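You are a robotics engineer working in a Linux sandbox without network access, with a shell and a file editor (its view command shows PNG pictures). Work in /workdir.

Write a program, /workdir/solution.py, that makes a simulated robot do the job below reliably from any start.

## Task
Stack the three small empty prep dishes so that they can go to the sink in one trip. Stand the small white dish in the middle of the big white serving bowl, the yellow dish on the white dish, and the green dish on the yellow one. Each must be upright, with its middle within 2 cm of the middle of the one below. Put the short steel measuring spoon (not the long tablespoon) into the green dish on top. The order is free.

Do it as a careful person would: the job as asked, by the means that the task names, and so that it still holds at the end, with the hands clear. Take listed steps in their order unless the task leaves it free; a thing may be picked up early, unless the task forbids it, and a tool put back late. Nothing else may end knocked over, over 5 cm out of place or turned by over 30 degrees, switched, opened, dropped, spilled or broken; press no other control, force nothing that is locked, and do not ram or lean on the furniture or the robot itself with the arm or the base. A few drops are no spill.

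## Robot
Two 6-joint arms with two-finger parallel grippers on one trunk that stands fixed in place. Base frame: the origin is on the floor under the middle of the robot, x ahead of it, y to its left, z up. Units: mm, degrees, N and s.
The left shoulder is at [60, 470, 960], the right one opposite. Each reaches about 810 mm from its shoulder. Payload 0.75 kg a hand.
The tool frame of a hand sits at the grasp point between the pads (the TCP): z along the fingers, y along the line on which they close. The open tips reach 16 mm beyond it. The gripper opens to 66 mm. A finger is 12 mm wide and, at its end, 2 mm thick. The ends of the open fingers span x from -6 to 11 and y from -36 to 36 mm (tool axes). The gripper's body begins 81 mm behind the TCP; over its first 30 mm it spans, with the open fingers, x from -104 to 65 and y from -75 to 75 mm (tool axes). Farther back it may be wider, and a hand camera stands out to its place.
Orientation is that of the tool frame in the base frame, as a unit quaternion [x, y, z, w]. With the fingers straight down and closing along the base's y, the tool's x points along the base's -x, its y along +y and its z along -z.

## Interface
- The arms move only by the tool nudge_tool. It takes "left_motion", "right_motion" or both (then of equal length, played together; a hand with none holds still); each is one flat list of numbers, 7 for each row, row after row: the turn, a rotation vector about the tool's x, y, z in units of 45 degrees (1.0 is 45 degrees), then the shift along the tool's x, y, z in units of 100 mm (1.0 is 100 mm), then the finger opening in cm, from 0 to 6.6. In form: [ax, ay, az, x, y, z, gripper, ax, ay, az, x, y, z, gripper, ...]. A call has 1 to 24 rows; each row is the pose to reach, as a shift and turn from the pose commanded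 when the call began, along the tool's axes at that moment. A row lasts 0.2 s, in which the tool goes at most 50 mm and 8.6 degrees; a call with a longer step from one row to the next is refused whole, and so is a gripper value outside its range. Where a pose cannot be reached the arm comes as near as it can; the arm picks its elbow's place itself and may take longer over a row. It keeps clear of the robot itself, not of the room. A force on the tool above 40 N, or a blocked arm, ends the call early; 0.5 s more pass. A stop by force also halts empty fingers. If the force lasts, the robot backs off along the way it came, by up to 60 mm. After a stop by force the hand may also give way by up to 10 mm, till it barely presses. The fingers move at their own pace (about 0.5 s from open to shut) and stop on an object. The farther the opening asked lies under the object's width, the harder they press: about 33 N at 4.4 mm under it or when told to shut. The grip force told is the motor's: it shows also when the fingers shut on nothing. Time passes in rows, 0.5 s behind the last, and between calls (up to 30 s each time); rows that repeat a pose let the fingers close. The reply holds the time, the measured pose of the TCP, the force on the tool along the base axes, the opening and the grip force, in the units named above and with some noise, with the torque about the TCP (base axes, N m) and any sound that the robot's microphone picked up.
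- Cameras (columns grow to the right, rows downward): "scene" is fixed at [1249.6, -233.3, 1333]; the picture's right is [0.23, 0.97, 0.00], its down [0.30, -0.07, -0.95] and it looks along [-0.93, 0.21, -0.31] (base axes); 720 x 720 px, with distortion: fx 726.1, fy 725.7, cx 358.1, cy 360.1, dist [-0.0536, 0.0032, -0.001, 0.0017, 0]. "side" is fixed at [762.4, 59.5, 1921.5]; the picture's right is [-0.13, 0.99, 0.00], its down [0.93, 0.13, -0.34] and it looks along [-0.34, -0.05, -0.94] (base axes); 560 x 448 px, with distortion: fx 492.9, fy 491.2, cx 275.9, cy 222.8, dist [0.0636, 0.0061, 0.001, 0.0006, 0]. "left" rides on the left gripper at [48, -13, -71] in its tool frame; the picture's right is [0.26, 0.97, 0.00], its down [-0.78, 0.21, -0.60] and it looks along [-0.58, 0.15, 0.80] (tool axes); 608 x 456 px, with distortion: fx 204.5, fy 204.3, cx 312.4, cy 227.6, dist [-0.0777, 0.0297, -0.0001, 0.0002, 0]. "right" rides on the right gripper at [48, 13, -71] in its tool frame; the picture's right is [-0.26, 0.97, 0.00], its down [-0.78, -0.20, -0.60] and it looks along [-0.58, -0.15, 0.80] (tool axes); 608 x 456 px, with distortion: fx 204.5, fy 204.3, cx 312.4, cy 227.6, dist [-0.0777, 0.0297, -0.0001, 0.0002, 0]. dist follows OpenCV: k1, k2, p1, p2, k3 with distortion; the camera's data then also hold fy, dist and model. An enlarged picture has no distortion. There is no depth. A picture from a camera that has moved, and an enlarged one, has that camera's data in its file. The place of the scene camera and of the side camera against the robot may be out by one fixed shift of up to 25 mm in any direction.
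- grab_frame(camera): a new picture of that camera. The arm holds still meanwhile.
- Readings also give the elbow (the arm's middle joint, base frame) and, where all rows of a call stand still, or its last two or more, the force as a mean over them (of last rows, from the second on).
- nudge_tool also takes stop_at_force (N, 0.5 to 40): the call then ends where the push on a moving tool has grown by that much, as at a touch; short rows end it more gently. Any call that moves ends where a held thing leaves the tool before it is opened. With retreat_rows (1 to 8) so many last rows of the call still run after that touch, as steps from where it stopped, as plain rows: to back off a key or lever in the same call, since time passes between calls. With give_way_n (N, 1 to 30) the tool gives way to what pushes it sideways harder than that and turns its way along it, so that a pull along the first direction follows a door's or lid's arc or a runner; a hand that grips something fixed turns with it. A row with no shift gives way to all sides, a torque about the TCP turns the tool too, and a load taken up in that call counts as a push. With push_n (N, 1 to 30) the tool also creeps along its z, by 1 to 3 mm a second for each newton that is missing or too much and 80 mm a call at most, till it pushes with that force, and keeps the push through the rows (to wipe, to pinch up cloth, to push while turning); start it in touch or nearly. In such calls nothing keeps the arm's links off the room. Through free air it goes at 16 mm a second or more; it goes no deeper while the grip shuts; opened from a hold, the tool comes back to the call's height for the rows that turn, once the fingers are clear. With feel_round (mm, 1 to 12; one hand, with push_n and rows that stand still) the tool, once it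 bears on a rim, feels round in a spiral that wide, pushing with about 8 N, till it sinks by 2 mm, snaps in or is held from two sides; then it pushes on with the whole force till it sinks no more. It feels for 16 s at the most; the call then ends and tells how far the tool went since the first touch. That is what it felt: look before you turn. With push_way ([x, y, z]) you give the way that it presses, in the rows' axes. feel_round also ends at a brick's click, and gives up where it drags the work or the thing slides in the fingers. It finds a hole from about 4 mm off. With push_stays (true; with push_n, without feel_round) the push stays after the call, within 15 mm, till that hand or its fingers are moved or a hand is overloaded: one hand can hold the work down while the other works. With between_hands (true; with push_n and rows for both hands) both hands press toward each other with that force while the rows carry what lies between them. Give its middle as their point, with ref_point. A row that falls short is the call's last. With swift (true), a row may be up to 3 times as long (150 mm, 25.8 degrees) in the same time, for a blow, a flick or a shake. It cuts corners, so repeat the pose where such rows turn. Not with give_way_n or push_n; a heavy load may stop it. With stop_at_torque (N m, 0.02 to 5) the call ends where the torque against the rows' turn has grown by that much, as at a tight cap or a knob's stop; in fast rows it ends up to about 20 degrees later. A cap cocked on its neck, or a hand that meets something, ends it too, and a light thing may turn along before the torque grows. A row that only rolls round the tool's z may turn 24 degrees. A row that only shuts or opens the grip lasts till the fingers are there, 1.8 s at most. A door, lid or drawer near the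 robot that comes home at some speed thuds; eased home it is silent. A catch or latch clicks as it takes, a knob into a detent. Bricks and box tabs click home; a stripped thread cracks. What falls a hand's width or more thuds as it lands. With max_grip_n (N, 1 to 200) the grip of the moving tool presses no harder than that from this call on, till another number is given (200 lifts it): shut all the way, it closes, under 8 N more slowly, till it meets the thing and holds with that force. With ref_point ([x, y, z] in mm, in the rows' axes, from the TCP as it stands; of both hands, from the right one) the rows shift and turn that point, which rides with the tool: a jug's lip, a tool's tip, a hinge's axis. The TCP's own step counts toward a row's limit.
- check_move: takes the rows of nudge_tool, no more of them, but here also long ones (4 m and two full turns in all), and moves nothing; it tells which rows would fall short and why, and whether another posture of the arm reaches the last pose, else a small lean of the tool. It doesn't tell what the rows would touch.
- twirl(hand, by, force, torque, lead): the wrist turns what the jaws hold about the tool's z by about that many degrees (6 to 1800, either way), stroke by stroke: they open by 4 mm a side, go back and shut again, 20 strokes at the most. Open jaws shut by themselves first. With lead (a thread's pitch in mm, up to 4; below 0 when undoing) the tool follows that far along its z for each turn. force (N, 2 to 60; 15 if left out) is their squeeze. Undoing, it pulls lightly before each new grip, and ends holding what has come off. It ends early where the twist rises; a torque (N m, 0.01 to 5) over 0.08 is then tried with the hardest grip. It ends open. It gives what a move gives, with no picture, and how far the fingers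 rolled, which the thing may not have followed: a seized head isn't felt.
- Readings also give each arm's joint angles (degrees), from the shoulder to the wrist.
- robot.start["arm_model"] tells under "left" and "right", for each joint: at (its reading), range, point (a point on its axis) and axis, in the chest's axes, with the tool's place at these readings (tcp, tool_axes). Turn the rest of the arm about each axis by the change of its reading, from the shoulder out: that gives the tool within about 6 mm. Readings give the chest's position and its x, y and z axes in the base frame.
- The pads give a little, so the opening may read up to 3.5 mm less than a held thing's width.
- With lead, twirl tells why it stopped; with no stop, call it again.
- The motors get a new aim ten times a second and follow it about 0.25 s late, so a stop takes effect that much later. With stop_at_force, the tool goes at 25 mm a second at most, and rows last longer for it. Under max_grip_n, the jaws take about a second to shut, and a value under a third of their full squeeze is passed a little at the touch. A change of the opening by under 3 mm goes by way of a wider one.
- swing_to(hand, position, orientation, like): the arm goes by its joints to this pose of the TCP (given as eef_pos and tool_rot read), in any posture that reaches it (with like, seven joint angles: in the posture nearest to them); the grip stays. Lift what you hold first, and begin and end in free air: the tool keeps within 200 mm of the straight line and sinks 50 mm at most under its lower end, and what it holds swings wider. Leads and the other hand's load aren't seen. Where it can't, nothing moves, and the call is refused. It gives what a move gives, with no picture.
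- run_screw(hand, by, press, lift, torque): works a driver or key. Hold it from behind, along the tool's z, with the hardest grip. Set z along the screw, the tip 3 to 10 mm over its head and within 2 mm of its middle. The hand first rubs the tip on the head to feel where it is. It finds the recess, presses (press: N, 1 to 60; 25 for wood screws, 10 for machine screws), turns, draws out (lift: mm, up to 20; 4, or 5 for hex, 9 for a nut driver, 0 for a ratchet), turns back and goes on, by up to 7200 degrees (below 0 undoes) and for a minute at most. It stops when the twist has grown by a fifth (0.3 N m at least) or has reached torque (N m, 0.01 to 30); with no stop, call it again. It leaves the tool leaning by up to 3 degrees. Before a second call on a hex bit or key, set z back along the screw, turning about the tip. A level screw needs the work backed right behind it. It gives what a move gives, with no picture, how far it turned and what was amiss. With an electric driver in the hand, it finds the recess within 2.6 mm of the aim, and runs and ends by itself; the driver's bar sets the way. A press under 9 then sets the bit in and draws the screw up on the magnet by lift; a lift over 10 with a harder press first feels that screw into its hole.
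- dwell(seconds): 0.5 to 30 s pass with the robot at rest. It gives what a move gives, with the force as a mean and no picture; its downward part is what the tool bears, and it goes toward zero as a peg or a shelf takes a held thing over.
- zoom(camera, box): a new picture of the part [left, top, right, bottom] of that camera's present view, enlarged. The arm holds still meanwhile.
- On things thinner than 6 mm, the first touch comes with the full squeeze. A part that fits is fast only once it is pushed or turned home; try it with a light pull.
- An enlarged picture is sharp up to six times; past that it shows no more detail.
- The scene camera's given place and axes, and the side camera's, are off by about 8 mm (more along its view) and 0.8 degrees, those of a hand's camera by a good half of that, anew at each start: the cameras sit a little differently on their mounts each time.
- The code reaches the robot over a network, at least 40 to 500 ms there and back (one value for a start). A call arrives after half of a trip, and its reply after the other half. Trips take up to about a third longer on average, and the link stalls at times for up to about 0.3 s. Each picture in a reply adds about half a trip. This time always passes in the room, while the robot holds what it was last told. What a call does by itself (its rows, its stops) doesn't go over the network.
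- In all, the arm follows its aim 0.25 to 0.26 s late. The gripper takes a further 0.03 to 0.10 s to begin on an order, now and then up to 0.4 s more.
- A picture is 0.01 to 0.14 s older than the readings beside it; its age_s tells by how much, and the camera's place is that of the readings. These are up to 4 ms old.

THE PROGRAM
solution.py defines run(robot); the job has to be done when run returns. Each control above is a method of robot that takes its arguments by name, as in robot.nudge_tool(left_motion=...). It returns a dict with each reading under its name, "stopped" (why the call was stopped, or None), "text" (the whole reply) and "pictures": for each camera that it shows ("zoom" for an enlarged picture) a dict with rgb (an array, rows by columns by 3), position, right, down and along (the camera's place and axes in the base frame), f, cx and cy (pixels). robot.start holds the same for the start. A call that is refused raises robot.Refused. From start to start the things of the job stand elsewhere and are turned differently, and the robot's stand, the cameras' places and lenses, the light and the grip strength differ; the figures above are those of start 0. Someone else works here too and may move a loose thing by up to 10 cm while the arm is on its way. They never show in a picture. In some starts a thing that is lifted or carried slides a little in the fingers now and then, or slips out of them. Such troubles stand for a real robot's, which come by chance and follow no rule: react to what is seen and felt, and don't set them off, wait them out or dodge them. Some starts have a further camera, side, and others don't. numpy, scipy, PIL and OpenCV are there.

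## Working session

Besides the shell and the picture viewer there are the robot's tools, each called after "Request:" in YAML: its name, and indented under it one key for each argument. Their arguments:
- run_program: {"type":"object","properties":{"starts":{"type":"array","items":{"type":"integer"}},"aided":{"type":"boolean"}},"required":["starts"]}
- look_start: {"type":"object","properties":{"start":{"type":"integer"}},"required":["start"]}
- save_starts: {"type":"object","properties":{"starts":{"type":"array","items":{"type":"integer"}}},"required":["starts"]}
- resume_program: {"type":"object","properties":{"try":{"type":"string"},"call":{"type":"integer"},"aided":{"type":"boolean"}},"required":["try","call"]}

Start 0 reads:
time_s: 0.0
left_eef_pos: [271.6, 102.6, 1161.2]
left_tool_rot: [0.0, 1.0, 0.005, -0.003]
left_contact_force: [0.6, -0.6, -0.6]
left_moment: [-0.03, -0.04, -0.01]
left_opening: 66.0
left_finger_force: 0.1
left_joint angles: [60.0, 20.7, 0.0, 41.2, 0.0, 118.8, 60.0]
left_elbow: [141.0, 329.9, 1220.0]
right_eef_pos: [273.3, -97.3, 1161.4]
right_tool_rot: [0.0, 1.0, -0.004, -0.003]
right_contact_force: [-0.1, -0.5, -0.3]
right_moment: [0.03, 0.02, 0.0]
right_opening: 66.0
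right_finger_force: 0.2
right_joint angles: [60.2, 22.6, 0.0, 38.1, 0.0, 120.0, 60.1]
right_elbow: [145.1, -322.0, 1214.1]
chest position: [0.1, 0.1, 960.1]
chest axes: [[1.0, 0.0, 0.0], [0.0, 1.0, 0.0], [0.0, 0.0, 1.0]]
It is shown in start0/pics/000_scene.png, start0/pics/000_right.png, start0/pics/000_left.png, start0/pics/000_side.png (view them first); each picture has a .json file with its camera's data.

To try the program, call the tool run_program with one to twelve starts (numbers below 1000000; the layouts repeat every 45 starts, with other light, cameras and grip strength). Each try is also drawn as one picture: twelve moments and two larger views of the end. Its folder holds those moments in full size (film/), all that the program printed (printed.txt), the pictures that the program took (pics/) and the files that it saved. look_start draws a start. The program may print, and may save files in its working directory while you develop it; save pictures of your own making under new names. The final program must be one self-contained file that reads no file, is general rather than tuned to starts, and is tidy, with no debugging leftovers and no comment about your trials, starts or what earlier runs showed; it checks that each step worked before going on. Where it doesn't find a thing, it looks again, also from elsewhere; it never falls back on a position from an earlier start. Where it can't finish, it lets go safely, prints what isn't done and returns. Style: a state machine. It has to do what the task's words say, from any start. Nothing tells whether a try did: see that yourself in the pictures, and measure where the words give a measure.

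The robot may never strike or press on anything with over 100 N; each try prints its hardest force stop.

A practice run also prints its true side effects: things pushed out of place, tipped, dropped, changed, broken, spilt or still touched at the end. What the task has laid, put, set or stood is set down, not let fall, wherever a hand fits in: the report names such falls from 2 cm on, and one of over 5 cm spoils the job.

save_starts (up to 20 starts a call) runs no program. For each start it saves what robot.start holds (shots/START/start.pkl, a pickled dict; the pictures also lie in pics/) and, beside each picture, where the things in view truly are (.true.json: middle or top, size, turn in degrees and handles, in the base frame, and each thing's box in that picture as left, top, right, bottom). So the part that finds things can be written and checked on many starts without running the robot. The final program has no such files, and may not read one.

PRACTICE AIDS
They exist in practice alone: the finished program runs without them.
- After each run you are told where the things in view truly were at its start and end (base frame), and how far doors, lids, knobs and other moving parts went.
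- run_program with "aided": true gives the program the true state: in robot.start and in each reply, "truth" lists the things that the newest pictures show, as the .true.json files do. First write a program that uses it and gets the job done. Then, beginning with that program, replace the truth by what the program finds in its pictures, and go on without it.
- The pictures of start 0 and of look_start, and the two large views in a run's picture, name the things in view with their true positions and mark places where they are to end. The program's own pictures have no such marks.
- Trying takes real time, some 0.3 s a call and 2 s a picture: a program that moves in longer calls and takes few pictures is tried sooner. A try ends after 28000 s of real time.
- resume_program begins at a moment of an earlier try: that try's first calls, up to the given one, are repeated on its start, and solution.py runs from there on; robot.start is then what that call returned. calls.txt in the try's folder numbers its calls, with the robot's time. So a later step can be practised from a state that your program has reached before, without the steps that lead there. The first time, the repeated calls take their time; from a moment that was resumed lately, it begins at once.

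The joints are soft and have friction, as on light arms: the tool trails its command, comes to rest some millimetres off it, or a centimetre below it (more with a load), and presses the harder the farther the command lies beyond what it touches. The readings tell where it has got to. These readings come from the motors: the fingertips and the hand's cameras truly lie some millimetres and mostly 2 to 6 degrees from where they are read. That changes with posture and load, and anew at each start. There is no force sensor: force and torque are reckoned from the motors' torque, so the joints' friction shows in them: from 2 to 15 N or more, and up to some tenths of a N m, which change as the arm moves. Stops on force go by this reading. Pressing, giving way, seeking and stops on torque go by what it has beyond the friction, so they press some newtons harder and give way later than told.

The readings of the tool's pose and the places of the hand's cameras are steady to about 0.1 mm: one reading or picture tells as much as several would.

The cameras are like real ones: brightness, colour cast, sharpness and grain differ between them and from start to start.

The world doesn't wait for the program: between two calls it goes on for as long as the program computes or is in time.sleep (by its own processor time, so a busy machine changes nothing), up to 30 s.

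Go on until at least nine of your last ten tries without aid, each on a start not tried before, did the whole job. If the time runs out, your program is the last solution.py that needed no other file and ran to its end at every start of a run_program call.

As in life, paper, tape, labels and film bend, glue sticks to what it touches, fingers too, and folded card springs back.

```bash
cd /workdir; ls -laR . | head -60; cat start0/pics/*.json; nproc; free -g; python3 -V
```

```text
.:
total 16
drwxr-xr-x  4 agent agent 4096 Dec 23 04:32 .
drwxr-xr-x 22 root  root  4096 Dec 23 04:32 ..
drwxr-xr-x  2 agent agent 4096 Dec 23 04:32 pics
drwxr-xr-x  3 agent agent 4096 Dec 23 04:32 start0

./pics:
total 8
drwxr-xr-x 2 agent agent 4096 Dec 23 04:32 .
drwxr-xr-x 4 agent agent 4096 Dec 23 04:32 ..

./start0:
total 12
drwxr-xr-x 3 agent agent 4096 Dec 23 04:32 .
drwxr-xr-x 4 agent agent 4096 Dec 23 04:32 ..
drwxr-xr-x 2 agent agent 4096 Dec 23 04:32 pics

./start0/pics:
total 1720
drwxr-xr-x 2 agent agent   4096 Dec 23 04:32 .
drwxr-xr-x 3 agent agent   4096 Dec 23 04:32 ..
-rw-r--r-- 1 agent agent    271 Jan  1  1970 000_left.json
-rw-r--r-- 1 agent agent 400475 Jan  1  1970 000_left.png
-rw-r--r-- 1 agent agent    277 Jan  1  1970 000_right.json
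-rw-r--r-- 1 agent agent 368740 Jan  1  1970 000_right.png
-rw-r--r-- 1 agent agent    275 Jan  1  1970 000_scene.json
-rw-r--r-- 1 agent agent 627426 Jan  1  1970 000_scene.png
-rw-r--r-- 1 agent agent    271 Jan  1  1970 000_side.json
-rw-r--r-- 1 agent agent 331637 Jan  1  1970 000_side.png
{"position": [223.9, 88.8, 1232.5], "right": [-0.2543, 0.967, 0.0115], "down": [0.7791, 0.1978, 0.595], "along": [0.573, 0.1603, -0.8037], "f": 204.5, "cx": 312.4, "cy": 227.6, "fy": 204.3, "dist": [-0.0777, 0.0297, -0.0001, 0.0002, 0], "model": "radial", "age_s": 0.042}{"position": [225.0, -83.4, 1233.8], "right": [0.2567, 0.9664, -0.0094], "down": [0.7779, -0.2008, 0.5955], "along": [0.5736, -0.1603, -0.8033], "f": 204.5, "cx": 312.4, "cy": 227.6, "fy": 204.3, "dist": [-0.0777, 0.0297, -0.0001, 0.0002, 0], "model": "radial", "age_s": 0.027}{"position": [1249.6, -233.3, 1333.0], "right": [0.2257, 0.9742, 0.0], "down": [0.3048, -0.0706, -0.9498], "along": [-0.9253, 0.2143, -0.3129], "f": 726.1, "cx": 358.1, "cy": 360.1, "fy": 725.7, "dist": [-0.0536, 0.0032, -0.001, 0.0017, 0], "model": "radial", "age_s": 0.028}{"position": [762.4, 59.5, 1921.5], "right": [-0.1348, 0.9909, 0.0], "down": [0.9323, 0.1268, -0.3388], "along": [-0.3357, -0.0457, -0.9409], "f": 492.9, "cx": 275.9, "cy": 222.8, "fy": 491.2, "dist": [0.0636, 0.0061, 0.001, 0.0006, 0], "model": "radial", "age_s": 0.037}2
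               total        used        free      shared  buff/cache   available
Mem:               3           0           3           0           0           3
Swap:              0           0           0
Python 3.13.15
```

View /workdir/start0/pics/000_scene.png

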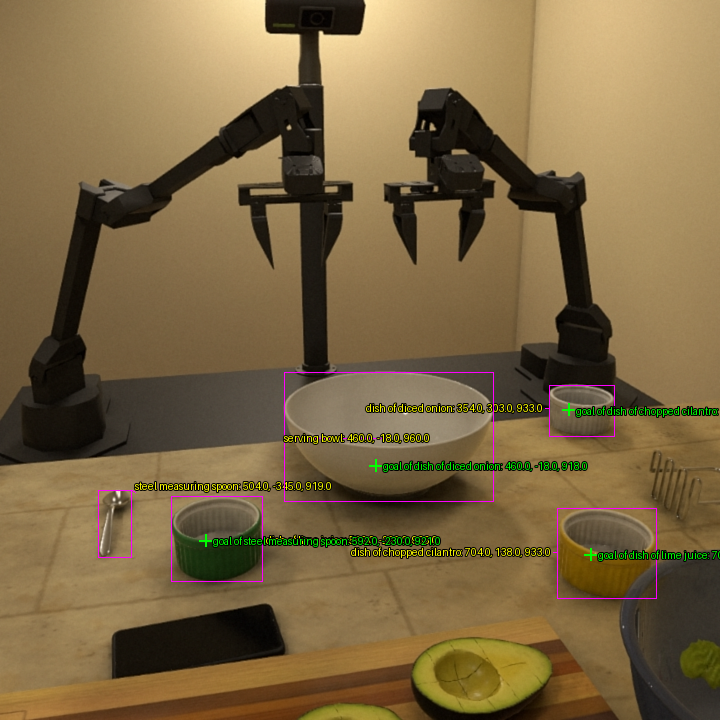

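View /workdir/start0/pics/000_side.png

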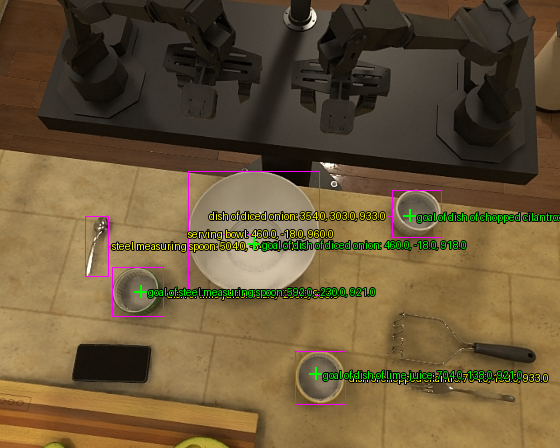

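View /workdir/start0/pics/000_left.png

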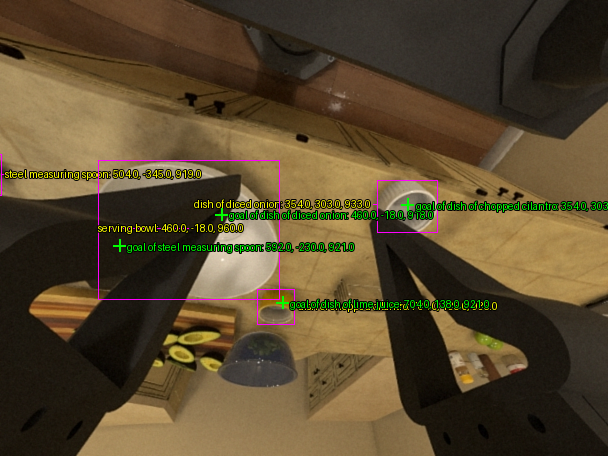

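View /workdir/start0/pics/000_right.png

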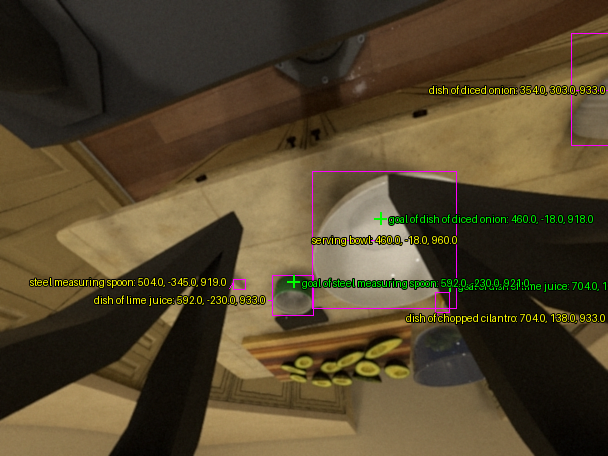

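Request:
save_starts:
  starts: [0,1,2,3,4,5,6,7,8,9,10,11,12,13,14,15,16,17,18,19]

```text
shots/0: start.pkl, pics/000_scene.true.json, pics/000_right.true.json, pics/000_left.true.json, pics/000_side.true.json
shots/1: start.pkl, pics/000_scene.true.json, pics/000_right.true.json, pics/000_left.true.json, pics/000_side.true.json
shots/2: start.pkl, pics/000_scene.true.json, pics/000_right.true.json, pics/000_left.true.json, pics/000_side.true.json
shots/3: start.pkl, pics/000_scene.true.json, pics/000_right.true.json, pics/000_left.true.json, pics/000_side.true.json
shots/4: start.pkl, pics/000_scene.true.json, pics/000_right.true.json, pics/000_left.true.json, pics/000_side.true.json
shots/5: start.pkl, pics/000_scene.true.json, pics/000_right.true.json, pics/000_left.true.json, pics/000_side.true.json
shots/6: start.pkl, pics/000_scene.true.json, pics/000_right.true.json, pics/000_left.true.json, pics/000_side.true.json
shots/7: start.pkl, pics/000_scene.true.json, pics/000_right.true.json, pics/000_left.true.json, pics/000_side.true.json
shots/8: start.pkl, pics/000_scene.true.json, pics/000_right.true.json, pics/000_left.true.json, pics/000_side.true.json
shots/9: start.pkl, pics/000_scene.true.json, pics/000_right.true.json, pics/000_left.true.json, pics/000_side.true.json
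shots/10: start.pkl, pics/000_scene.true.json, pics/000_right.true.json, pics/000_left.true.json, pics/000_side.true.json
shots/11: start.pkl, pics/000_scene.true.json, pics/000_right.true.json, pics/000_left.true.json, pics/000_side.true.json
shots/12: start.pkl, pics/000_scene.true.json, pics/000_right.true.json, pics/000_left.true.json, pics/000_side.true.json
shots/13: start.pkl, pics/000_scene.true.json, pics/000_right.true.json, pics/000_left.true.json, pics/000_side.true.json
shots/14: start.pkl, pics/000_scene.true.json, pics/000_right.true.json, pics/000_left.true.json, pics/000_side.true.json
shots/15: start.pkl, pics/000_scene.true.json, pics/000_right.true.json, pics/000_left.true.json, pics/000_side.true.json
shots/16: start.pkl, pics/000_scene.true.json, pics/000_right.true.json, pics/000_left.true.json, pics/000_side.true.json
shots/17: start.pkl, pics/000_scene.true.json, pics/000_right.true.json, pics/000_left.true.json, pics/000_side.true.json
shots/18: start.pkl, pics/000_scene.true.json, pics/000_right.true.json, pics/000_left.true.json, pics/000_side.true.json
shots/19: start.pkl, pics/000_scene.true.json, pics/000_right.true.json, pics/000_left.true.json, pics/000_side.true.json
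```

```bash
cd /workdir; ls shots/0 shots/0/pics; cat shots/0/pics/000_scene.true.json; echo; python3 -c "
import pickle,numpy as np
s=pickle.load(open('shots/0/start.pkl','rb'))
for k,v in s.items():
    if k=='pictures':
        for c,p in v.items(): print(c,{a:(b if a!='rgb' else b.shape) for a,b in p.items()})
    else: print(k,':',v)
"; pip list 2>/dev/null
```

```text
shots/0:
pics
start.pkl

shots/0/pics:
000_left.json
000_left.png
000_left.true.json
000_right.json
000_right.png
000_right.true.json
000_scene.json
000_scene.png
000_scene.true.json
000_side.json
000_side.png
000_side.true.json
{"time_s": 0.0, "things": [{"name": "dish of diced onion", "centre": [354.0, 303.0, 933.0], "size": [90.0, 88.0, 46.0], "yaw": 103.0, "tilt": 0, "foot_top_z": [910.0, 956.0], "box": [549, 385, 614, 436]}, {"name": "serving bowl", "top": [460.0, -18.0, 918.0], "size": [88.0, 88.0], "yaw": -90.0}, {"name": "dish of chopped cilantro", "centre": [704.0, 138.0, 933.0], "size": [90.0, 88.0, 46.0], "yaw": -153.0, "tilt": 0, "foot_top_z": [910.0, 956.0], "box": [557, 508, 656, 598]}, {"name": "dish of lime juice", "centre": [592.0, -230.0, 933.0], "size": [90.0, 88.0, 46.0], "yaw": -88.0, "tilt": 0, "foot_top_z": [910.0, 956.0], "box": [171, 496, 262, 581]}, {"name": "steel measuring spoon", "centre": [504.0, -345.0, 919.0], "size": [125.0, 30.0, 19.0], "yaw": 178.0, "tilt": 0, "foot_top_z": [910.0, 929.0], "box": [98, 490, 131, 557]}, {"name": "serving bowl", "centre": [460.0, -18.0, 960.0], "size": [250.0, 246.0, 100.0], "yaw": -90.0, "tilt": 0, "foot_top_z": [910.0, 1010.0], "box": [284, 372, 493, 501]}]}
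stopped : None
text : time_s: 0.0
left_eef_pos: [271.6, 102.6, 1161.2]
left_tool_rot: [0.0, 1.0, 0.005, -0.003]
left_contact_force: [0.6, -0.6, -0.6]
left_moment: [-0.03, -0.04, -0.01]
left_opening: 66.0
left_finger_force: 0.1
left_joint angles: [60.0, 20.7, 0.0, 41.2, 0.0, 118.8, 60.0]
left_elbow: [141.0, 329.9, 1220.0]
right_eef_pos: [273.3, -97.3, 1161.4]
right_tool_rot: [0.0, 1.0, -0.004, -0.003]
right_contact_force: [-0.1, -0.5, -0.3]
right_moment: [0.03, 0.02, 0.0]
right_opening: 66.0
right_finger_force: 0.2
right_joint angles: [60.2, 22.6, 0.0, 38.1, 0.0, 120.0, 60.1]
right_elbow: [145.1, -322.0, 1214.1]
chest position: [0.1, 0.1, 960.1]
chest axes: [[1.0, 0.0, 0.0], [0.0, 1.0, 0.0], [0.0, 0.0, 1.0]]
time_s : 0.0
left_eef_pos : [271.6, 102.6, 1161.2]
left_tool_rot : [0.0, 1.0, 0.005, -0.003]
left_contact_force : [0.6, -0.6, -0.6]
left_moment : [-0.03, -0.04, -0.01]
left_opening : 66.0
left_finger_force : 0.1
left_joint angles : [60.0, 20.7, 0.0, 41.2, 0.0, 118.8, 60.0]
left_elbow : [141.0, 329.9, 1220.0]
right_eef_pos : [273.3, -97.3, 1161.4]
right_tool_rot : [0.0, 1.0, -0.004, -0.003]
right_contact_force : [-0.1, -0.5, -0.3]
right_moment : [0.03, 0.02, 0.0]
right_opening : 66.0
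right_finger_force : 0.2
right_joint angles : [60.2, 22.6, 0.0, 38.1, 0.0, 120.0, 60.1]
right_elbow : [145.1, -322.0, 1214.1]
chest position : [0.1, 0.1, 960.1]
chest axes : [[1.0, 0.0, 0.0], [0.0, 1.0, 0.0], [0.0, 0.0, 1.0]]
scene {'position': array([1249.6, -233.3, 1333. ]), 'right': array([0.2257, 0.9742, 0.    ]), 'down': array([ 0.3048, -0.0706, -0.9498]), 'along': array([-0.9253,  0.2143, -0.3129]), 'f': 726.1, 'cx': 358.1, 'cy': 360.1, 'fy': 725.7, 'dist': array([-0.0536,  0.0032, -0.001 ,  0.0017,  0.    ]), 'model': 'radial', 'age_s': 0.028, 'rgb': (720, 720, 3)}
right {'position': array([ 225. ,  -83.4, 1233.8]), 'right': array([ 0.2567,  0.9664, -0.0094]), 'down': array([ 0.7779, -0.2008,  0.5955]), 'along': array([ 0.5736, -0.1603, -0.8033]), 'f': 204.5, 'cx': 312.4, 'cy': 227.6, 'fy': 204.3, 'dist': array([-0.0777,  0.0297, -0.0001,  0.0002,  0.    ]), 'model': 'radial', 'age_s': 0.027, 'rgb': (456, 608, 3)}
left {'position': array([ 223.9,   88.8, 1232.5]), 'right': array([-0.2543,  0.967 ,  0.0115]), 'down': array([0.7791, 0.1978, 0.595 ]), 'along': array([ 0.573 ,  0.1603, -0.8037]), 'f': 204.5, 'cx': 312.4, 'cy': 227.6, 'fy': 204.3, 'dist': array([-0.0777,  0.0297, -0.0001,  0.0002,  0.    ]), 'model': 'radial', 'age_s': 0.042, 'rgb': (456, 608, 3)}
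side {'position': array([ 762.4,   59.5, 1921.5]), 'right': array([-0.1348,  0.9909,  0.    ]), 'down': array([ 0.9323,  0.1268, -0.3388]), 'along': array([-0.3357, -0.0457, -0.9409]), 'f': 492.9, 'cx': 275.9, 'cy': 222.8, 'fy': 491.2, 'dist': array([0.0636, 0.0061, 0.001 , 0.0006, 0.    ]), 'model': 'radial', 'age_s': 0.037, 'rgb': (448, 560, 3)}
arm_model : {'left': {'at': [60.04, 20.68, 0.0, 41.23, 0.05, 118.8, 60.01], 'range': [[-175.0, 175.0], [-104.0, 70.0], [0.0, 0.0], [2.0, 178.0], [-175.0, 175.0], [-105.0, 126.0], [-175.0, 175.0]], 'point': [[60.0, 470.0, -48.0], [60.0, 470.0, 0.0], [60.0, 470.0, 0.0], [140.7, 329.9, 259.6], [228.9, 177.1, 353.8], [272.9, 100.6, 400.9], [272.2, 101.7, 296.2]], 'axis': [[0.0, 0.0, -1.0], [0.8664, 0.4994, 0.0], [0.0, 0.0, 0.0], [0.8664, 0.4994, 0.0], [-0.4406, 0.7643, -0.4709], [0.8666, 0.4991, -0.0007], [0.0068, -0.0103, 0.9999]], 'slides': [False, False, False, False, False, False, False], 'tcp': [271.6, 102.7, 201.2], 'tool_axes': [[-1.0, 0.0001, 0.006], [0.0001, 0.9999, 0.0103], [-0.006, 0.0103, -0.9999]]}, 'right': {'at': [60.22, 22.57, 0.0, 38.05, 0.02, 119.99, 60.14], 'range': [[-175.0, 175.0], [-104.0, 70.0], [0.0, 0.0], [2.0, 178.0], [-175.0, 175.0], [-105.0, 126.0], [-175.0, 175.0]], 'point': [[60.0, -470.0, -48.1], [60.0, -470.0, 0.0], [60.0, -470.0, 0.0], [144.5, -322.3, 254.2], [231.1, -171.1, 352.3], [274.3, -95.4, 401.3], [273.8, -96.4, 296.6]], 'axis': [[0.0, 0.0, 1.0], [-0.8679, 0.4967, 0.0], [0.0, 0.0, 0.0], [-0.8679, 0.4967, 0.0], [0.4328, 0.7563, 0.4905], [-0.868, 0.4965, 0.0004], [-0.0057, -0.0092, -0.9999]], 'slides': [False, False, False, False, False, False, False], 'tcp': [273.3, -97.3, 201.6], 'tool_axes': [[-1.0, -0.0008, 0.0049], [-0.0009, 1.0, -0.0092], [-0.0049, -0.0092, -0.9999]]}}
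```

Request:
save_starts:
  starts: [20,21,22,23,24,25,26,27,28,29,30,31,32,33,34,35,36,37,38,39]

```text
shots/20: start.pkl, pics/000_scene.true.json, pics/000_right.true.json, pics/000_left.true.json, pics/000_side.true.json
shots/21: start.pkl, pics/000_scene.true.json, pics/000_right.true.json, pics/000_left.true.json, pics/000_side.true.json
shots/22: start.pkl, pics/000_scene.true.json, pics/000_right.true.json, pics/000_left.true.json, pics/000_side.true.json
shots/23: start.pkl, pics/000_scene.true.json, pics/000_right.true.json, pics/000_left.true.json, pics/000_side.true.json
shots/24: start.pkl, pics/000_scene.true.json, pics/000_right.true.json, pics/000_left.true.json, pics/000_side.true.json
shots/25: start.pkl, pics/000_scene.true.json, pics/000_right.true.json, pics/000_left.true.json, pics/000_side.true.json
shots/26: start.pkl, pics/000_scene.true.json, pics/000_right.true.json, pics/000_left.true.json, pics/000_side.true.json
shots/27: start.pkl, pics/000_scene.true.json, pics/000_right.true.json, pics/000_left.true.json, pics/000_side.true.json
shots/28: start.pkl, pics/000_scene.true.json, pics/000_right.true.json, pics/000_left.true.json, pics/000_side.true.json
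shots/29: start.pkl, pics/000_scene.true.json, pics/000_right.true.json, pics/000_left.true.json, pics/000_side.true.json
shots/30: start.pkl, pics/000_scene.true.json, pics/000_right.true.json, pics/000_left.true.json, pics/000_side.true.json
shots/31: start.pkl, pics/000_scene.true.json, pics/000_right.true.json, pics/000_left.true.json, pics/000_side.true.json
shots/32: start.pkl, pics/000_scene.true.json, pics/000_right.true.json, pics/000_left.true.json, pics/000_side.true.json
shots/33: start.pkl, pics/000_scene.true.json, pics/000_right.true.json, pics/000_left.true.json, pics/000_side.true.json
shots/34: start.pkl, pics/000_scene.true.json, pics/000_right.true.json, pics/000_left.true.json, pics/000_side.true.json
shots/35: start.pkl, pics/000_scene.true.json, pics/000_right.true.json, pics/000_left.true.json, pics/000_side.true.json
shots/36: start.pkl, pics/000_scene.true.json, pics/000_right.true.json, pics/000_left.true.json, pics/000_side.true.json
shots/37: start.pkl, pics/000_scene.true.json, pics/000_right.true.json, pics/000_left.true.json, pics/000_side.true.json
shots/38: start.pkl, pics/000_scene.true.json, pics/000_right.true.json, pics/000_left.true.json, pics/000_side.true.json
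shots/39: start.pkl, pics/000_scene.true.json, pics/000_right.true.json, pics/000_left.true.json, pics/000_side.true.json
```

Request:
save_starts:
  starts: [40,41,42,43,44,45,46,47,48,49,50,51,52,53,54,55,56,57,58,59]

```text
shots/40: start.pkl, pics/000_scene.true.json, pics/000_right.true.json, pics/000_left.true.json, pics/000_side.true.json
shots/41: start.pkl, pics/000_scene.true.json, pics/000_right.true.json, pics/000_left.true.json, pics/000_side.true.json
shots/42: start.pkl, pics/000_scene.true.json, pics/000_right.true.json, pics/000_left.true.json, pics/000_side.true.json
shots/43: start.pkl, pics/000_scene.true.json, pics/000_right.true.json, pics/000_left.true.json, pics/000_side.true.json
shots/44: start.pkl, pics/000_scene.true.json, pics/000_right.true.json, pics/000_left.true.json, pics/000_side.true.json
shots/45: start.pkl, pics/000_scene.true.json, pics/000_right.true.json, pics/000_left.true.json, pics/000_side.true.json
shots/46: start.pkl, pics/000_scene.true.json, pics/000_right.true.json, pics/000_left.true.json, pics/000_side.true.json
shots/47: start.pkl, pics/000_scene.true.json, pics/000_right.true.json, pics/000_left.true.json, pics/000_side.true.json
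shots/48: start.pkl, pics/000_scene.true.json, pics/000_right.true.json, pics/000_left.true.json, pics/000_side.true.json
shots/49: start.pkl, pics/000_scene.true.json, pics/000_right.true.json, pics/000_left.true.json, pics/000_side.true.json
shots/50: start.pkl, pics/000_scene.true.json, pics/000_right.true.json, pics/000_left.true.json, pics/000_side.true.json
shots/51: start.pkl, pics/000_scene.true.json, pics/000_right.true.json, pics/000_left.true.json, pics/000_side.true.json
shots/52: start.pkl, pics/000_scene.true.json, pics/000_right.true.json, pics/000_left.true.json, pics/000_side.true.json
shots/53: start.pkl, pics/000_scene.true.json, pics/000_right.true.json, pics/000_left.true.json, pics/000_side.true.json
shots/54: start.pkl, pics/000_scene.true.json, pics/000_right.true.json, pics/000_left.true.json, pics/000_side.true.json
shots/55: start.pkl, pics/000_scene.true.json, pics/000_right.true.json, pics/000_left.true.json, pics/000_side.true.json
shots/56: start.pkl, pics/000_scene.true.json, pics/000_right.true.json, pics/000_left.true.json, pics/000_side.true.json
shots/57: start.pkl, pics/000_scene.true.json, pics/000_right.true.json, pics/000_left.true.json, pics/000_side.true.json
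shots/58: start.pkl, pics/000_scene.true.json, pics/000_right.true.json, pics/000_left.true.json, pics/000_side.true.json
shots/59: start.pkl, pics/000_scene.true.json, pics/000_right.true.json, pics/000_left.true.json, pics/000_side.true.json
```

```bash
cd /workdir; mkdir -p dev; cat > dev/tab.py <<'E'
import json,pickle,glob,numpy as np
for s in range(60):
    st=pickle.load(open(f'shots/{s}/start.pkl','rb'))
    th={}
    for f in glob.glob(f'shots/{s}/pics/*.true.json'):
        for t in json.load(open(f))['things']:
            if 'centre' in t: th[t['name']]=t
    o=f"{s:2d} {'S' if 'side' in st['pictures'] else '-'} "
    for n,k in (('serving bowl','B'),('dish of diced onion','W'),('dish of chopped cilantro','Y'),('dish of lime juice','G'),('steel measuring spoon','s')):
        t=th.pop(n,None)
        o+= f"{k}{[int(x) for x in t['centre']]}" +(f"y{t['yaw']:.0f}" if k=='s' else '')+' ' if t else f'{k} none '
    print(o,list(th), st['pictures']['scene']['position'].round(), st['chest position'])
E
python3 dev/tab.py
python3 - <<'E'
import json,glob,collections
c=collections.Counter()
for f in glob.glob('/workdir/shots/*/pics/*.true.json'):
    for t in json.load(open(f))['things']:
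        c[(t['name'],tuple(t['size']))]+=1
for k,v in sorted(c.items()):print(k,v)
E
```

```text
 0 S B[460, -18, 960] W[354, 303, 933] Y[704, 138, 933] G[592, -230, 933] s[504, -345, 919]y178  [] [1250. -233. 1333.] [0.1, 0.1, 960.1]
 1 S B[454, -13, 960] W[313, 249, 933] Y[445, 227, 933] G[501, -251, 933] s[324, -299, 919]y180  ['potato masher', 'fork'] [1106.  -98. 1316.] [0.1, -0.0, 960.0]
 2 S B[440, 55, 960] W[512, 350, 933] Y[657, 258, 933] G[664, -134, 933] s[520, -253, 919]y170  [] [ 924. -732. 1362.] [-0.1, 0.0, 960.0]
 3 S B[408, 45, 960] W[363, 265, 933] Y[573, 262, 933] G[634, -167, 933] s[434, -254, 919]y153  [] [1157.  -68. 1394.] [-0.0, -0.1, 960.2]
 4 S B[410, 54, 960] W[386, 323, 933] Y[650, 265, 933] G[487, -160, 933] s[314, -230, 919]y158  [] [1247. -153. 1393.] [0.1, -0.1, 959.9]
 5 S B[369, -66, 960] W[311, 253, 933] Y[611, 80, 933] G[608, -120, 933] s[404, -283, 919]y86  [] [ 867. -596. 1434.] [-0.1, 0.0, 960.0]
 6 S B[506, -72, 960] W[404, 300, 933] Y[532, 163, 933] G[562, -303, 933] s[426, -301, 919]y33  [] [1066. -479. 1389.] [0.0, -0.2, 960.1]
 7 S B[591, -24, 960] W[585, 335, 933] Y[619, 195, 933] G[724, -255, 933] s[600, -349, 919]y-100  [] [1165. -514. 1412.] [-0.1, 0.0, 960.1]
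 8 S B[400, -17, 960] W[370, 272, 933] Y[613, 189, 933] G[629, -266, 933] s[317, -309, 919]y-126  [] [1189.   88. 1391.] [-0.0, 0.0, 960.2]
 9 S B[519, -1, 960] W[456, 314, 933] Y[597, 218, 933] G[658, -295, 933] s[448, -309, 919]y-82  [] [1303.   17. 1331.] [0.0, -0.1, 959.9]
10 S B[535, -50, 960] W[449, 272, 933] Y[732, 145, 933] G[693, -267, 933] s[432, -283, 919]y106  [] [1253. -275. 1370.] [0.0, 0.0, 960.0]
11 S B[383, 158, 960] W[428, 473, 933] Y[629, 251, 933] G[597, -7, 933] s[415, -144, 919]y-102  ['potato masher'] [1262.  289. 1409.] [-0.0, -0.1, 960.1]
12 S B[417, 117, 960] W[505, 353, 933] Y[706, 319, 933] G[646, -104, 933] s[460, -235, 919]y-115  [] [1342.  -14. 1237.] [-0.0, -0.0, 960.1]
13 S B[382, 58, 960] W[315, 273, 933] Y[591, 186, 933] G[627, -55, 933] s[387, -180, 919]y28  ['fourth worktop cupboard drawer'] [1096.  380. 1247.] [-0.0, 0.0, 959.9]
14 S B[410, 73, 960] W[423, 315, 933] Y[627, 207, 933] G[493, -164, 933] s[401, -191, 919]y86  ['third worktop cupboard drawer'] [1095. -253. 1346.] [-0.2, -0.3, 959.9]
15 S B[366, 100, 960] W[303, 403, 933] Y[583, 198, 933] G[574, 0, 933] s[295, -101, 919]y-101  ['potato masher', 'fork'] [1131. -381. 1395.] [-0.1, 0.0, 960.0]
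16 S B[382, 105, 960] W[383, 366, 933] Y[658, 238, 933] G[586, -161, 933] s[376, -257, 919]y-96  ['potato masher'] [ 910.  670. 1423.] [-0.0, 0.1, 960.0]
17 S B[410, 30, 960] W[305, 316, 933] Y[623, 208, 933] G[566, -232, 933] s[409, -300, 919]y144  [] [1166.  202. 1347.] [-0.1, 0.1, 960.0]
18 S B[547, 57, 960] W[520, 392, 933] Y[652, 263, 933] G[662, -170, 933] s[525, -305, 919]y19  [] [1140. -622. 1305.] [0.1, 0.0, 959.9]
19 S B[484, 37, 960] W[437, 313, 933] Y[748, 194, 933] G[598, -208, 933] s[555, -370, 919]y-27  [] [1106. -620. 1455.] [0.0, -0.1, 960.0]
20 S B[483, -26, 960] W[388, 308, 933] Y[535, 206, 933] G[560, -328, 933] s[344, -291, 919]y73  [] [1063. -562. 1268.] [-0.1, -0.1, 960.0]
21 S B[402, 71, 960] W[370, 358, 933] Y[540, 269, 933] G[505, -124, 933] s[398, -288, 919]y-8  ['potato masher'] [ 984.  551. 1368.] [0.1, -0.2, 959.9]
22 S B[591, 13, 960] W[418, 254, 933] Y[605, 209, 933] G[486, -208, 933] s[347, -302, 919]y78  [] [1120.  268. 1335.] [-0.1, -0.0, 960.0]
23 S B[507, 120, 960] W[439, 432, 933] Y[698, 311, 933] G[489, -100, 933] s[499, -247, 919]y-60  [] [1352.  112. 1368.] [0.0, -0.2, 960.0]
24 S B[384, 36, 960] W[327, 241, 933] Y[555, 251, 933] G[614, -109, 933] s[362, -232, 919]y-100  [] [1401.  313. 1592.] [-0.2, -0.1, 960.0]
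25 S B[410, -37, 960] W[395, 293, 933] Y[612, 152, 933] G[541, -275, 933] s[347, -357, 919]y-48  [] [1182. -356. 1242.] [0.0, 0.1, 960.0]
26 S B[562, 27, 960] W[445, 280, 933] Y[606, 258, 933] G[617, -293, 933] s[554, -192, 919]y-167  [] [1221.   78. 1422.] [0.1, -0.1, 960.0]
27 S B[432, -40, 960] W[410, 371, 933] Y[470, 145, 933] G[510, -307, 933] s[360, -298, 919]y-148  [] [1181.  -71. 1400.] [-0.1, 0.1, 959.9]
28 S B[511, 0, 960] W[447, 315, 933] Y[610, 224, 933] G[689, -220, 933] s[452, -303, 919]y53  [] [1213. -905. 1336.] [-0.1, -0.0, 960.1]
29 S B[507, 18, 960] W[376, 298, 933] Y[630, 224, 933] G[611, -258, 933] s[442, -324, 919]y64  [] [1117. -421. 1306.] [0.1, 0.1, 960.1]
30 S B[500, 17, 960] W[326, 269, 933] Y[623, 225, 933] G[550, -273, 933] s[351, -263, 919]y0  [] [1159.   24. 1425.] [-0.2, 0.0, 960.0]
31 S B[520, 0, 960] W[470, 278, 933] Y[741, 193, 933] G[533, -195, 933] s[381, -216, 919]y67  [] [1286.   52. 1282.] [-0.1, -0.2, 960.0]
32 S B[462, -188, 960] W[353, 175, 933] Y[533, 67, 933] G[493, -486, 933] s[353, -488, 919]y-174  ['potato masher', 'garlic bulb'] [ 1180. -1021.  1398.] [-0.0, -0.1, 960.0]
33 S B[468, -50, 960] W[317, 185, 933] Y[605, 158, 933] G[484, -345, 933] s[337, -277, 919]y74  [] [1509.  -63. 1458.] [-0.0, 0.1, 960.0]
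34 S B[385, 24, 960] W[323, 292, 933] Y[593, 220, 933] G[469, -240, 933] s[294, -281, 919]y120  [] [ 856.  586. 1421.] [-0.1, 0.1, 960.1]
35 S B[410, 105, 960] W[391, 425, 933] Y[604, 311, 933] G[614, -165, 933] s[463, -132, 919]y-2  [] [1237.  182. 1484.] [0.1, 0.1, 960.0]
36 S B[399, -16, 960] W[409, 299, 933] Y[583, 207, 933] G[523, -346, 933] s[415, -235, 919]y-83  [] [1241. -108. 1266.] [0.0, -0.0, 960.0]
37 S B[402, 13, 960] W[421, 289, 933] Y[610, 151, 933] G[665, -224, 933] s[379, -204, 919]y-169  [] [1152. -328. 1423.] [0.2, 0.1, 960.1]
38 S B[356, 82, 960] W[417, 328, 933] Y[544, 226, 933] G[511, -212, 933] s[435, -333, 919]y177  ['potato masher'] [1004.  462. 1401.] [0.0, -0.0, 960.1]
39 S B[410, 51, 960] W[319, 310, 933] Y[626, 264, 933] G[514, -183, 933] s[340, -266, 919]y34  ['potato masher'] [1103. -240. 1380.] [0.0, -0.3, 960.2]
40 S B[535, 16, 960] W[481, 272, 933] Y[607, 228, 933] G[691, -187, 933] s[464, -230, 919]y-149  [] [1244.  214. 1356.] [-0.1, 0.1, 959.8]
41 S B[410, -32, 960] W[409, 322, 933] Y[602, 180, 933] G[497, -254, 933] s[381, -245, 919]y85  [] [ 948. -581. 1229.] [-0.0, 0.0, 960.2]
42 S B[410, -42, 960] W[442, 239, 933] Y[568, 172, 933] G[652, -178, 933] s[472, -291, 919]y72  [] [ 917. -588. 1407.] [-0.0, 0.1, 960.1]
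43 S B[434, 11, 960] W[453, 335, 933] Y[588, 236, 933] G[683, -193, 933] s[438, -287, 919]y-65  [] [1076. -467. 1407.] [0.1, -0.0, 959.9]
44 S B[472, 0, 960] W[345, 244, 933] Y[619, 219, 933] G[514, -193, 933] s[342, -206, 919]y-94  [] [1157. -373. 1304.] [-0.0, 0.1, 959.9]
45 S B[460, -18, 960] W[354, 303, 933] Y[704, 138, 933] G[592, -230, 933] s[504, -345, 919]y178  [] [ 646. -778. 1461.] [-0.4, 0.1, 959.9]
46 S B[454, -13, 960] W[313, 249, 933] Y[445, 227, 933] G[501, -251, 933] s[324, -299, 919]y180  ['potato masher', 'fork'] [1092.  -24. 1380.] [-0.0, -0.0, 959.9]
47 S B[440, 55, 960] W[512, 350, 933] Y[657, 258, 933] G[664, -134, 933] s[520, -253, 919]y170  [] [1140. -314. 1363.] [-0.1, 0.1, 960.1]
48 S B[408, 45, 960] W[363, 265, 933] Y[573, 262, 933] G[634, -167, 933] s[434, -254, 919]y153  [] [1091. -314. 1384.] [-0.1, -0.0, 960.0]
49 S B[410, 54, 960] W[386, 323, 933] Y[650, 265, 933] G[487, -160, 933] s[314, -230, 919]y158  [] [ 671. -663. 1407.] [0.1, 0.2, 960.0]
50 S B[369, -66, 960] W[311, 253, 933] Y[611, 80, 933] G[608, -120, 933] s[404, -283, 919]y86  [] [ 921. -976. 1519.] [0.0, -0.1, 960.0]
51 S B[506, -72, 960] W[404, 300, 933] Y[532, 163, 933] G[562, -303, 933] s[426, -301, 919]y33  [] [ 794. -721. 1397.] [0.0, 0.0, 960.1]
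52 S B[591, -24, 960] W[585, 335, 933] Y[619, 195, 933] G[724, -255, 933] s[600, -349, 919]y-100  ['kitchen scale tare button'] [1101. -618. 1485.] [-0.0, -0.1, 960.0]
53 S B[400, -17, 960] W[370, 272, 933] Y[613, 189, 933] G[629, -266, 933] s[317, -309, 919]y-126  [] [1171.   22. 1453.] [-0.1, 0.1, 959.9]
54 S B[519, -1, 960] W[456, 314, 933] Y[597, 218, 933] G[658, -295, 933] s[448, -309, 919]y-82  [] [1553.  411. 1466.] [-0.0, 0.1, 960.0]
55 S B[535, -50, 960] W[449, 272, 933] Y[732, 145, 933] G[693, -267, 933] s[432, -283, 919]y106  [] [1313.  -28. 1317.] [-0.0, -0.1, 960.1]
56 S B[383, 158, 960] W[428, 473, 933] Y[629, 251, 933] G[597, -7, 933] s[415, -144, 919]y-102  ['potato masher'] [ 914.  761. 1418.] [0.0, -0.1, 960.1]
57 S B[417, 117, 960] W[505, 353, 933] Y[706, 319, 933] G[646, -104, 933] s[460, -235, 919]y-115  [] [1325.  104. 1278.] [0.1, 0.1, 959.9]
58 S B[382, 58, 960] W[315, 273, 933] Y[591, 186, 933] G[627, -55, 933] s[387, -180, 919]y28  [] [1163. -189. 1436.] [0.2, -0.0, 960.0]
59 S B[410, 73, 960] W[423, 315, 933] Y[627, 207, 933] G[493, -164, 933] s[401, -191, 919]y86  [] [1043.  488. 1372.] [0.0, -0.1, 959.9]Traceback (most recent call last):
  File "<stdin>", line 5, in <module>
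KeyError: 'size'
```

```bash
cd /workdir; cat > dev/mont.py <<'E'
import sys,cv2,numpy as np,os
def mont(ims,cols,w=None):
    ims=[i for i in ims if i is not None]
    h0=max(i.shape[0] for i in ims);w0=max(i.shape[1] for i in ims)
    rows=(len(ims)+cols-1)//cols
    M=np.zeros((rows*h0,cols*w0,3),np.uint8)
    for k,i in enumerate(ims):
        M[k//cols*h0:k//cols*h0+i.shape[0],k%cols*w0:k%cols*w0+i.shape[1]]=i
    if w: M=cv2.resize(M,None,fx=w/M.shape[1],fy=w/M.shape[1],interpolation=cv2.INTER_AREA)
    return M
def lab(i,t):
    i=i.copy();cv2.putText(i,str(t),(5,22),0,0.7,(0,0,0),4);cv2.putText(i,str(t),(5,22),0,0.7,(0,255,255),2);return i
E
python3 - <<'E'
import sys;sys.path.insert(0,'/workdir/dev')
from mont import *
cv2.imwrite('/tmp/m1.jpg',mont([lab(cv2.imread(f'/workdir/shots/{s}/pics/000_scene.png'),s) for s in range(1,13)],4,2000))
cv2.imwrite('/tmp/m2.jpg',mont([lab(cv2.imread(f'/workdir/shots/{s}/pics/000_side.png'),s) for s in range(1,13)],4,2000))
E
```

```text
(no output)
```

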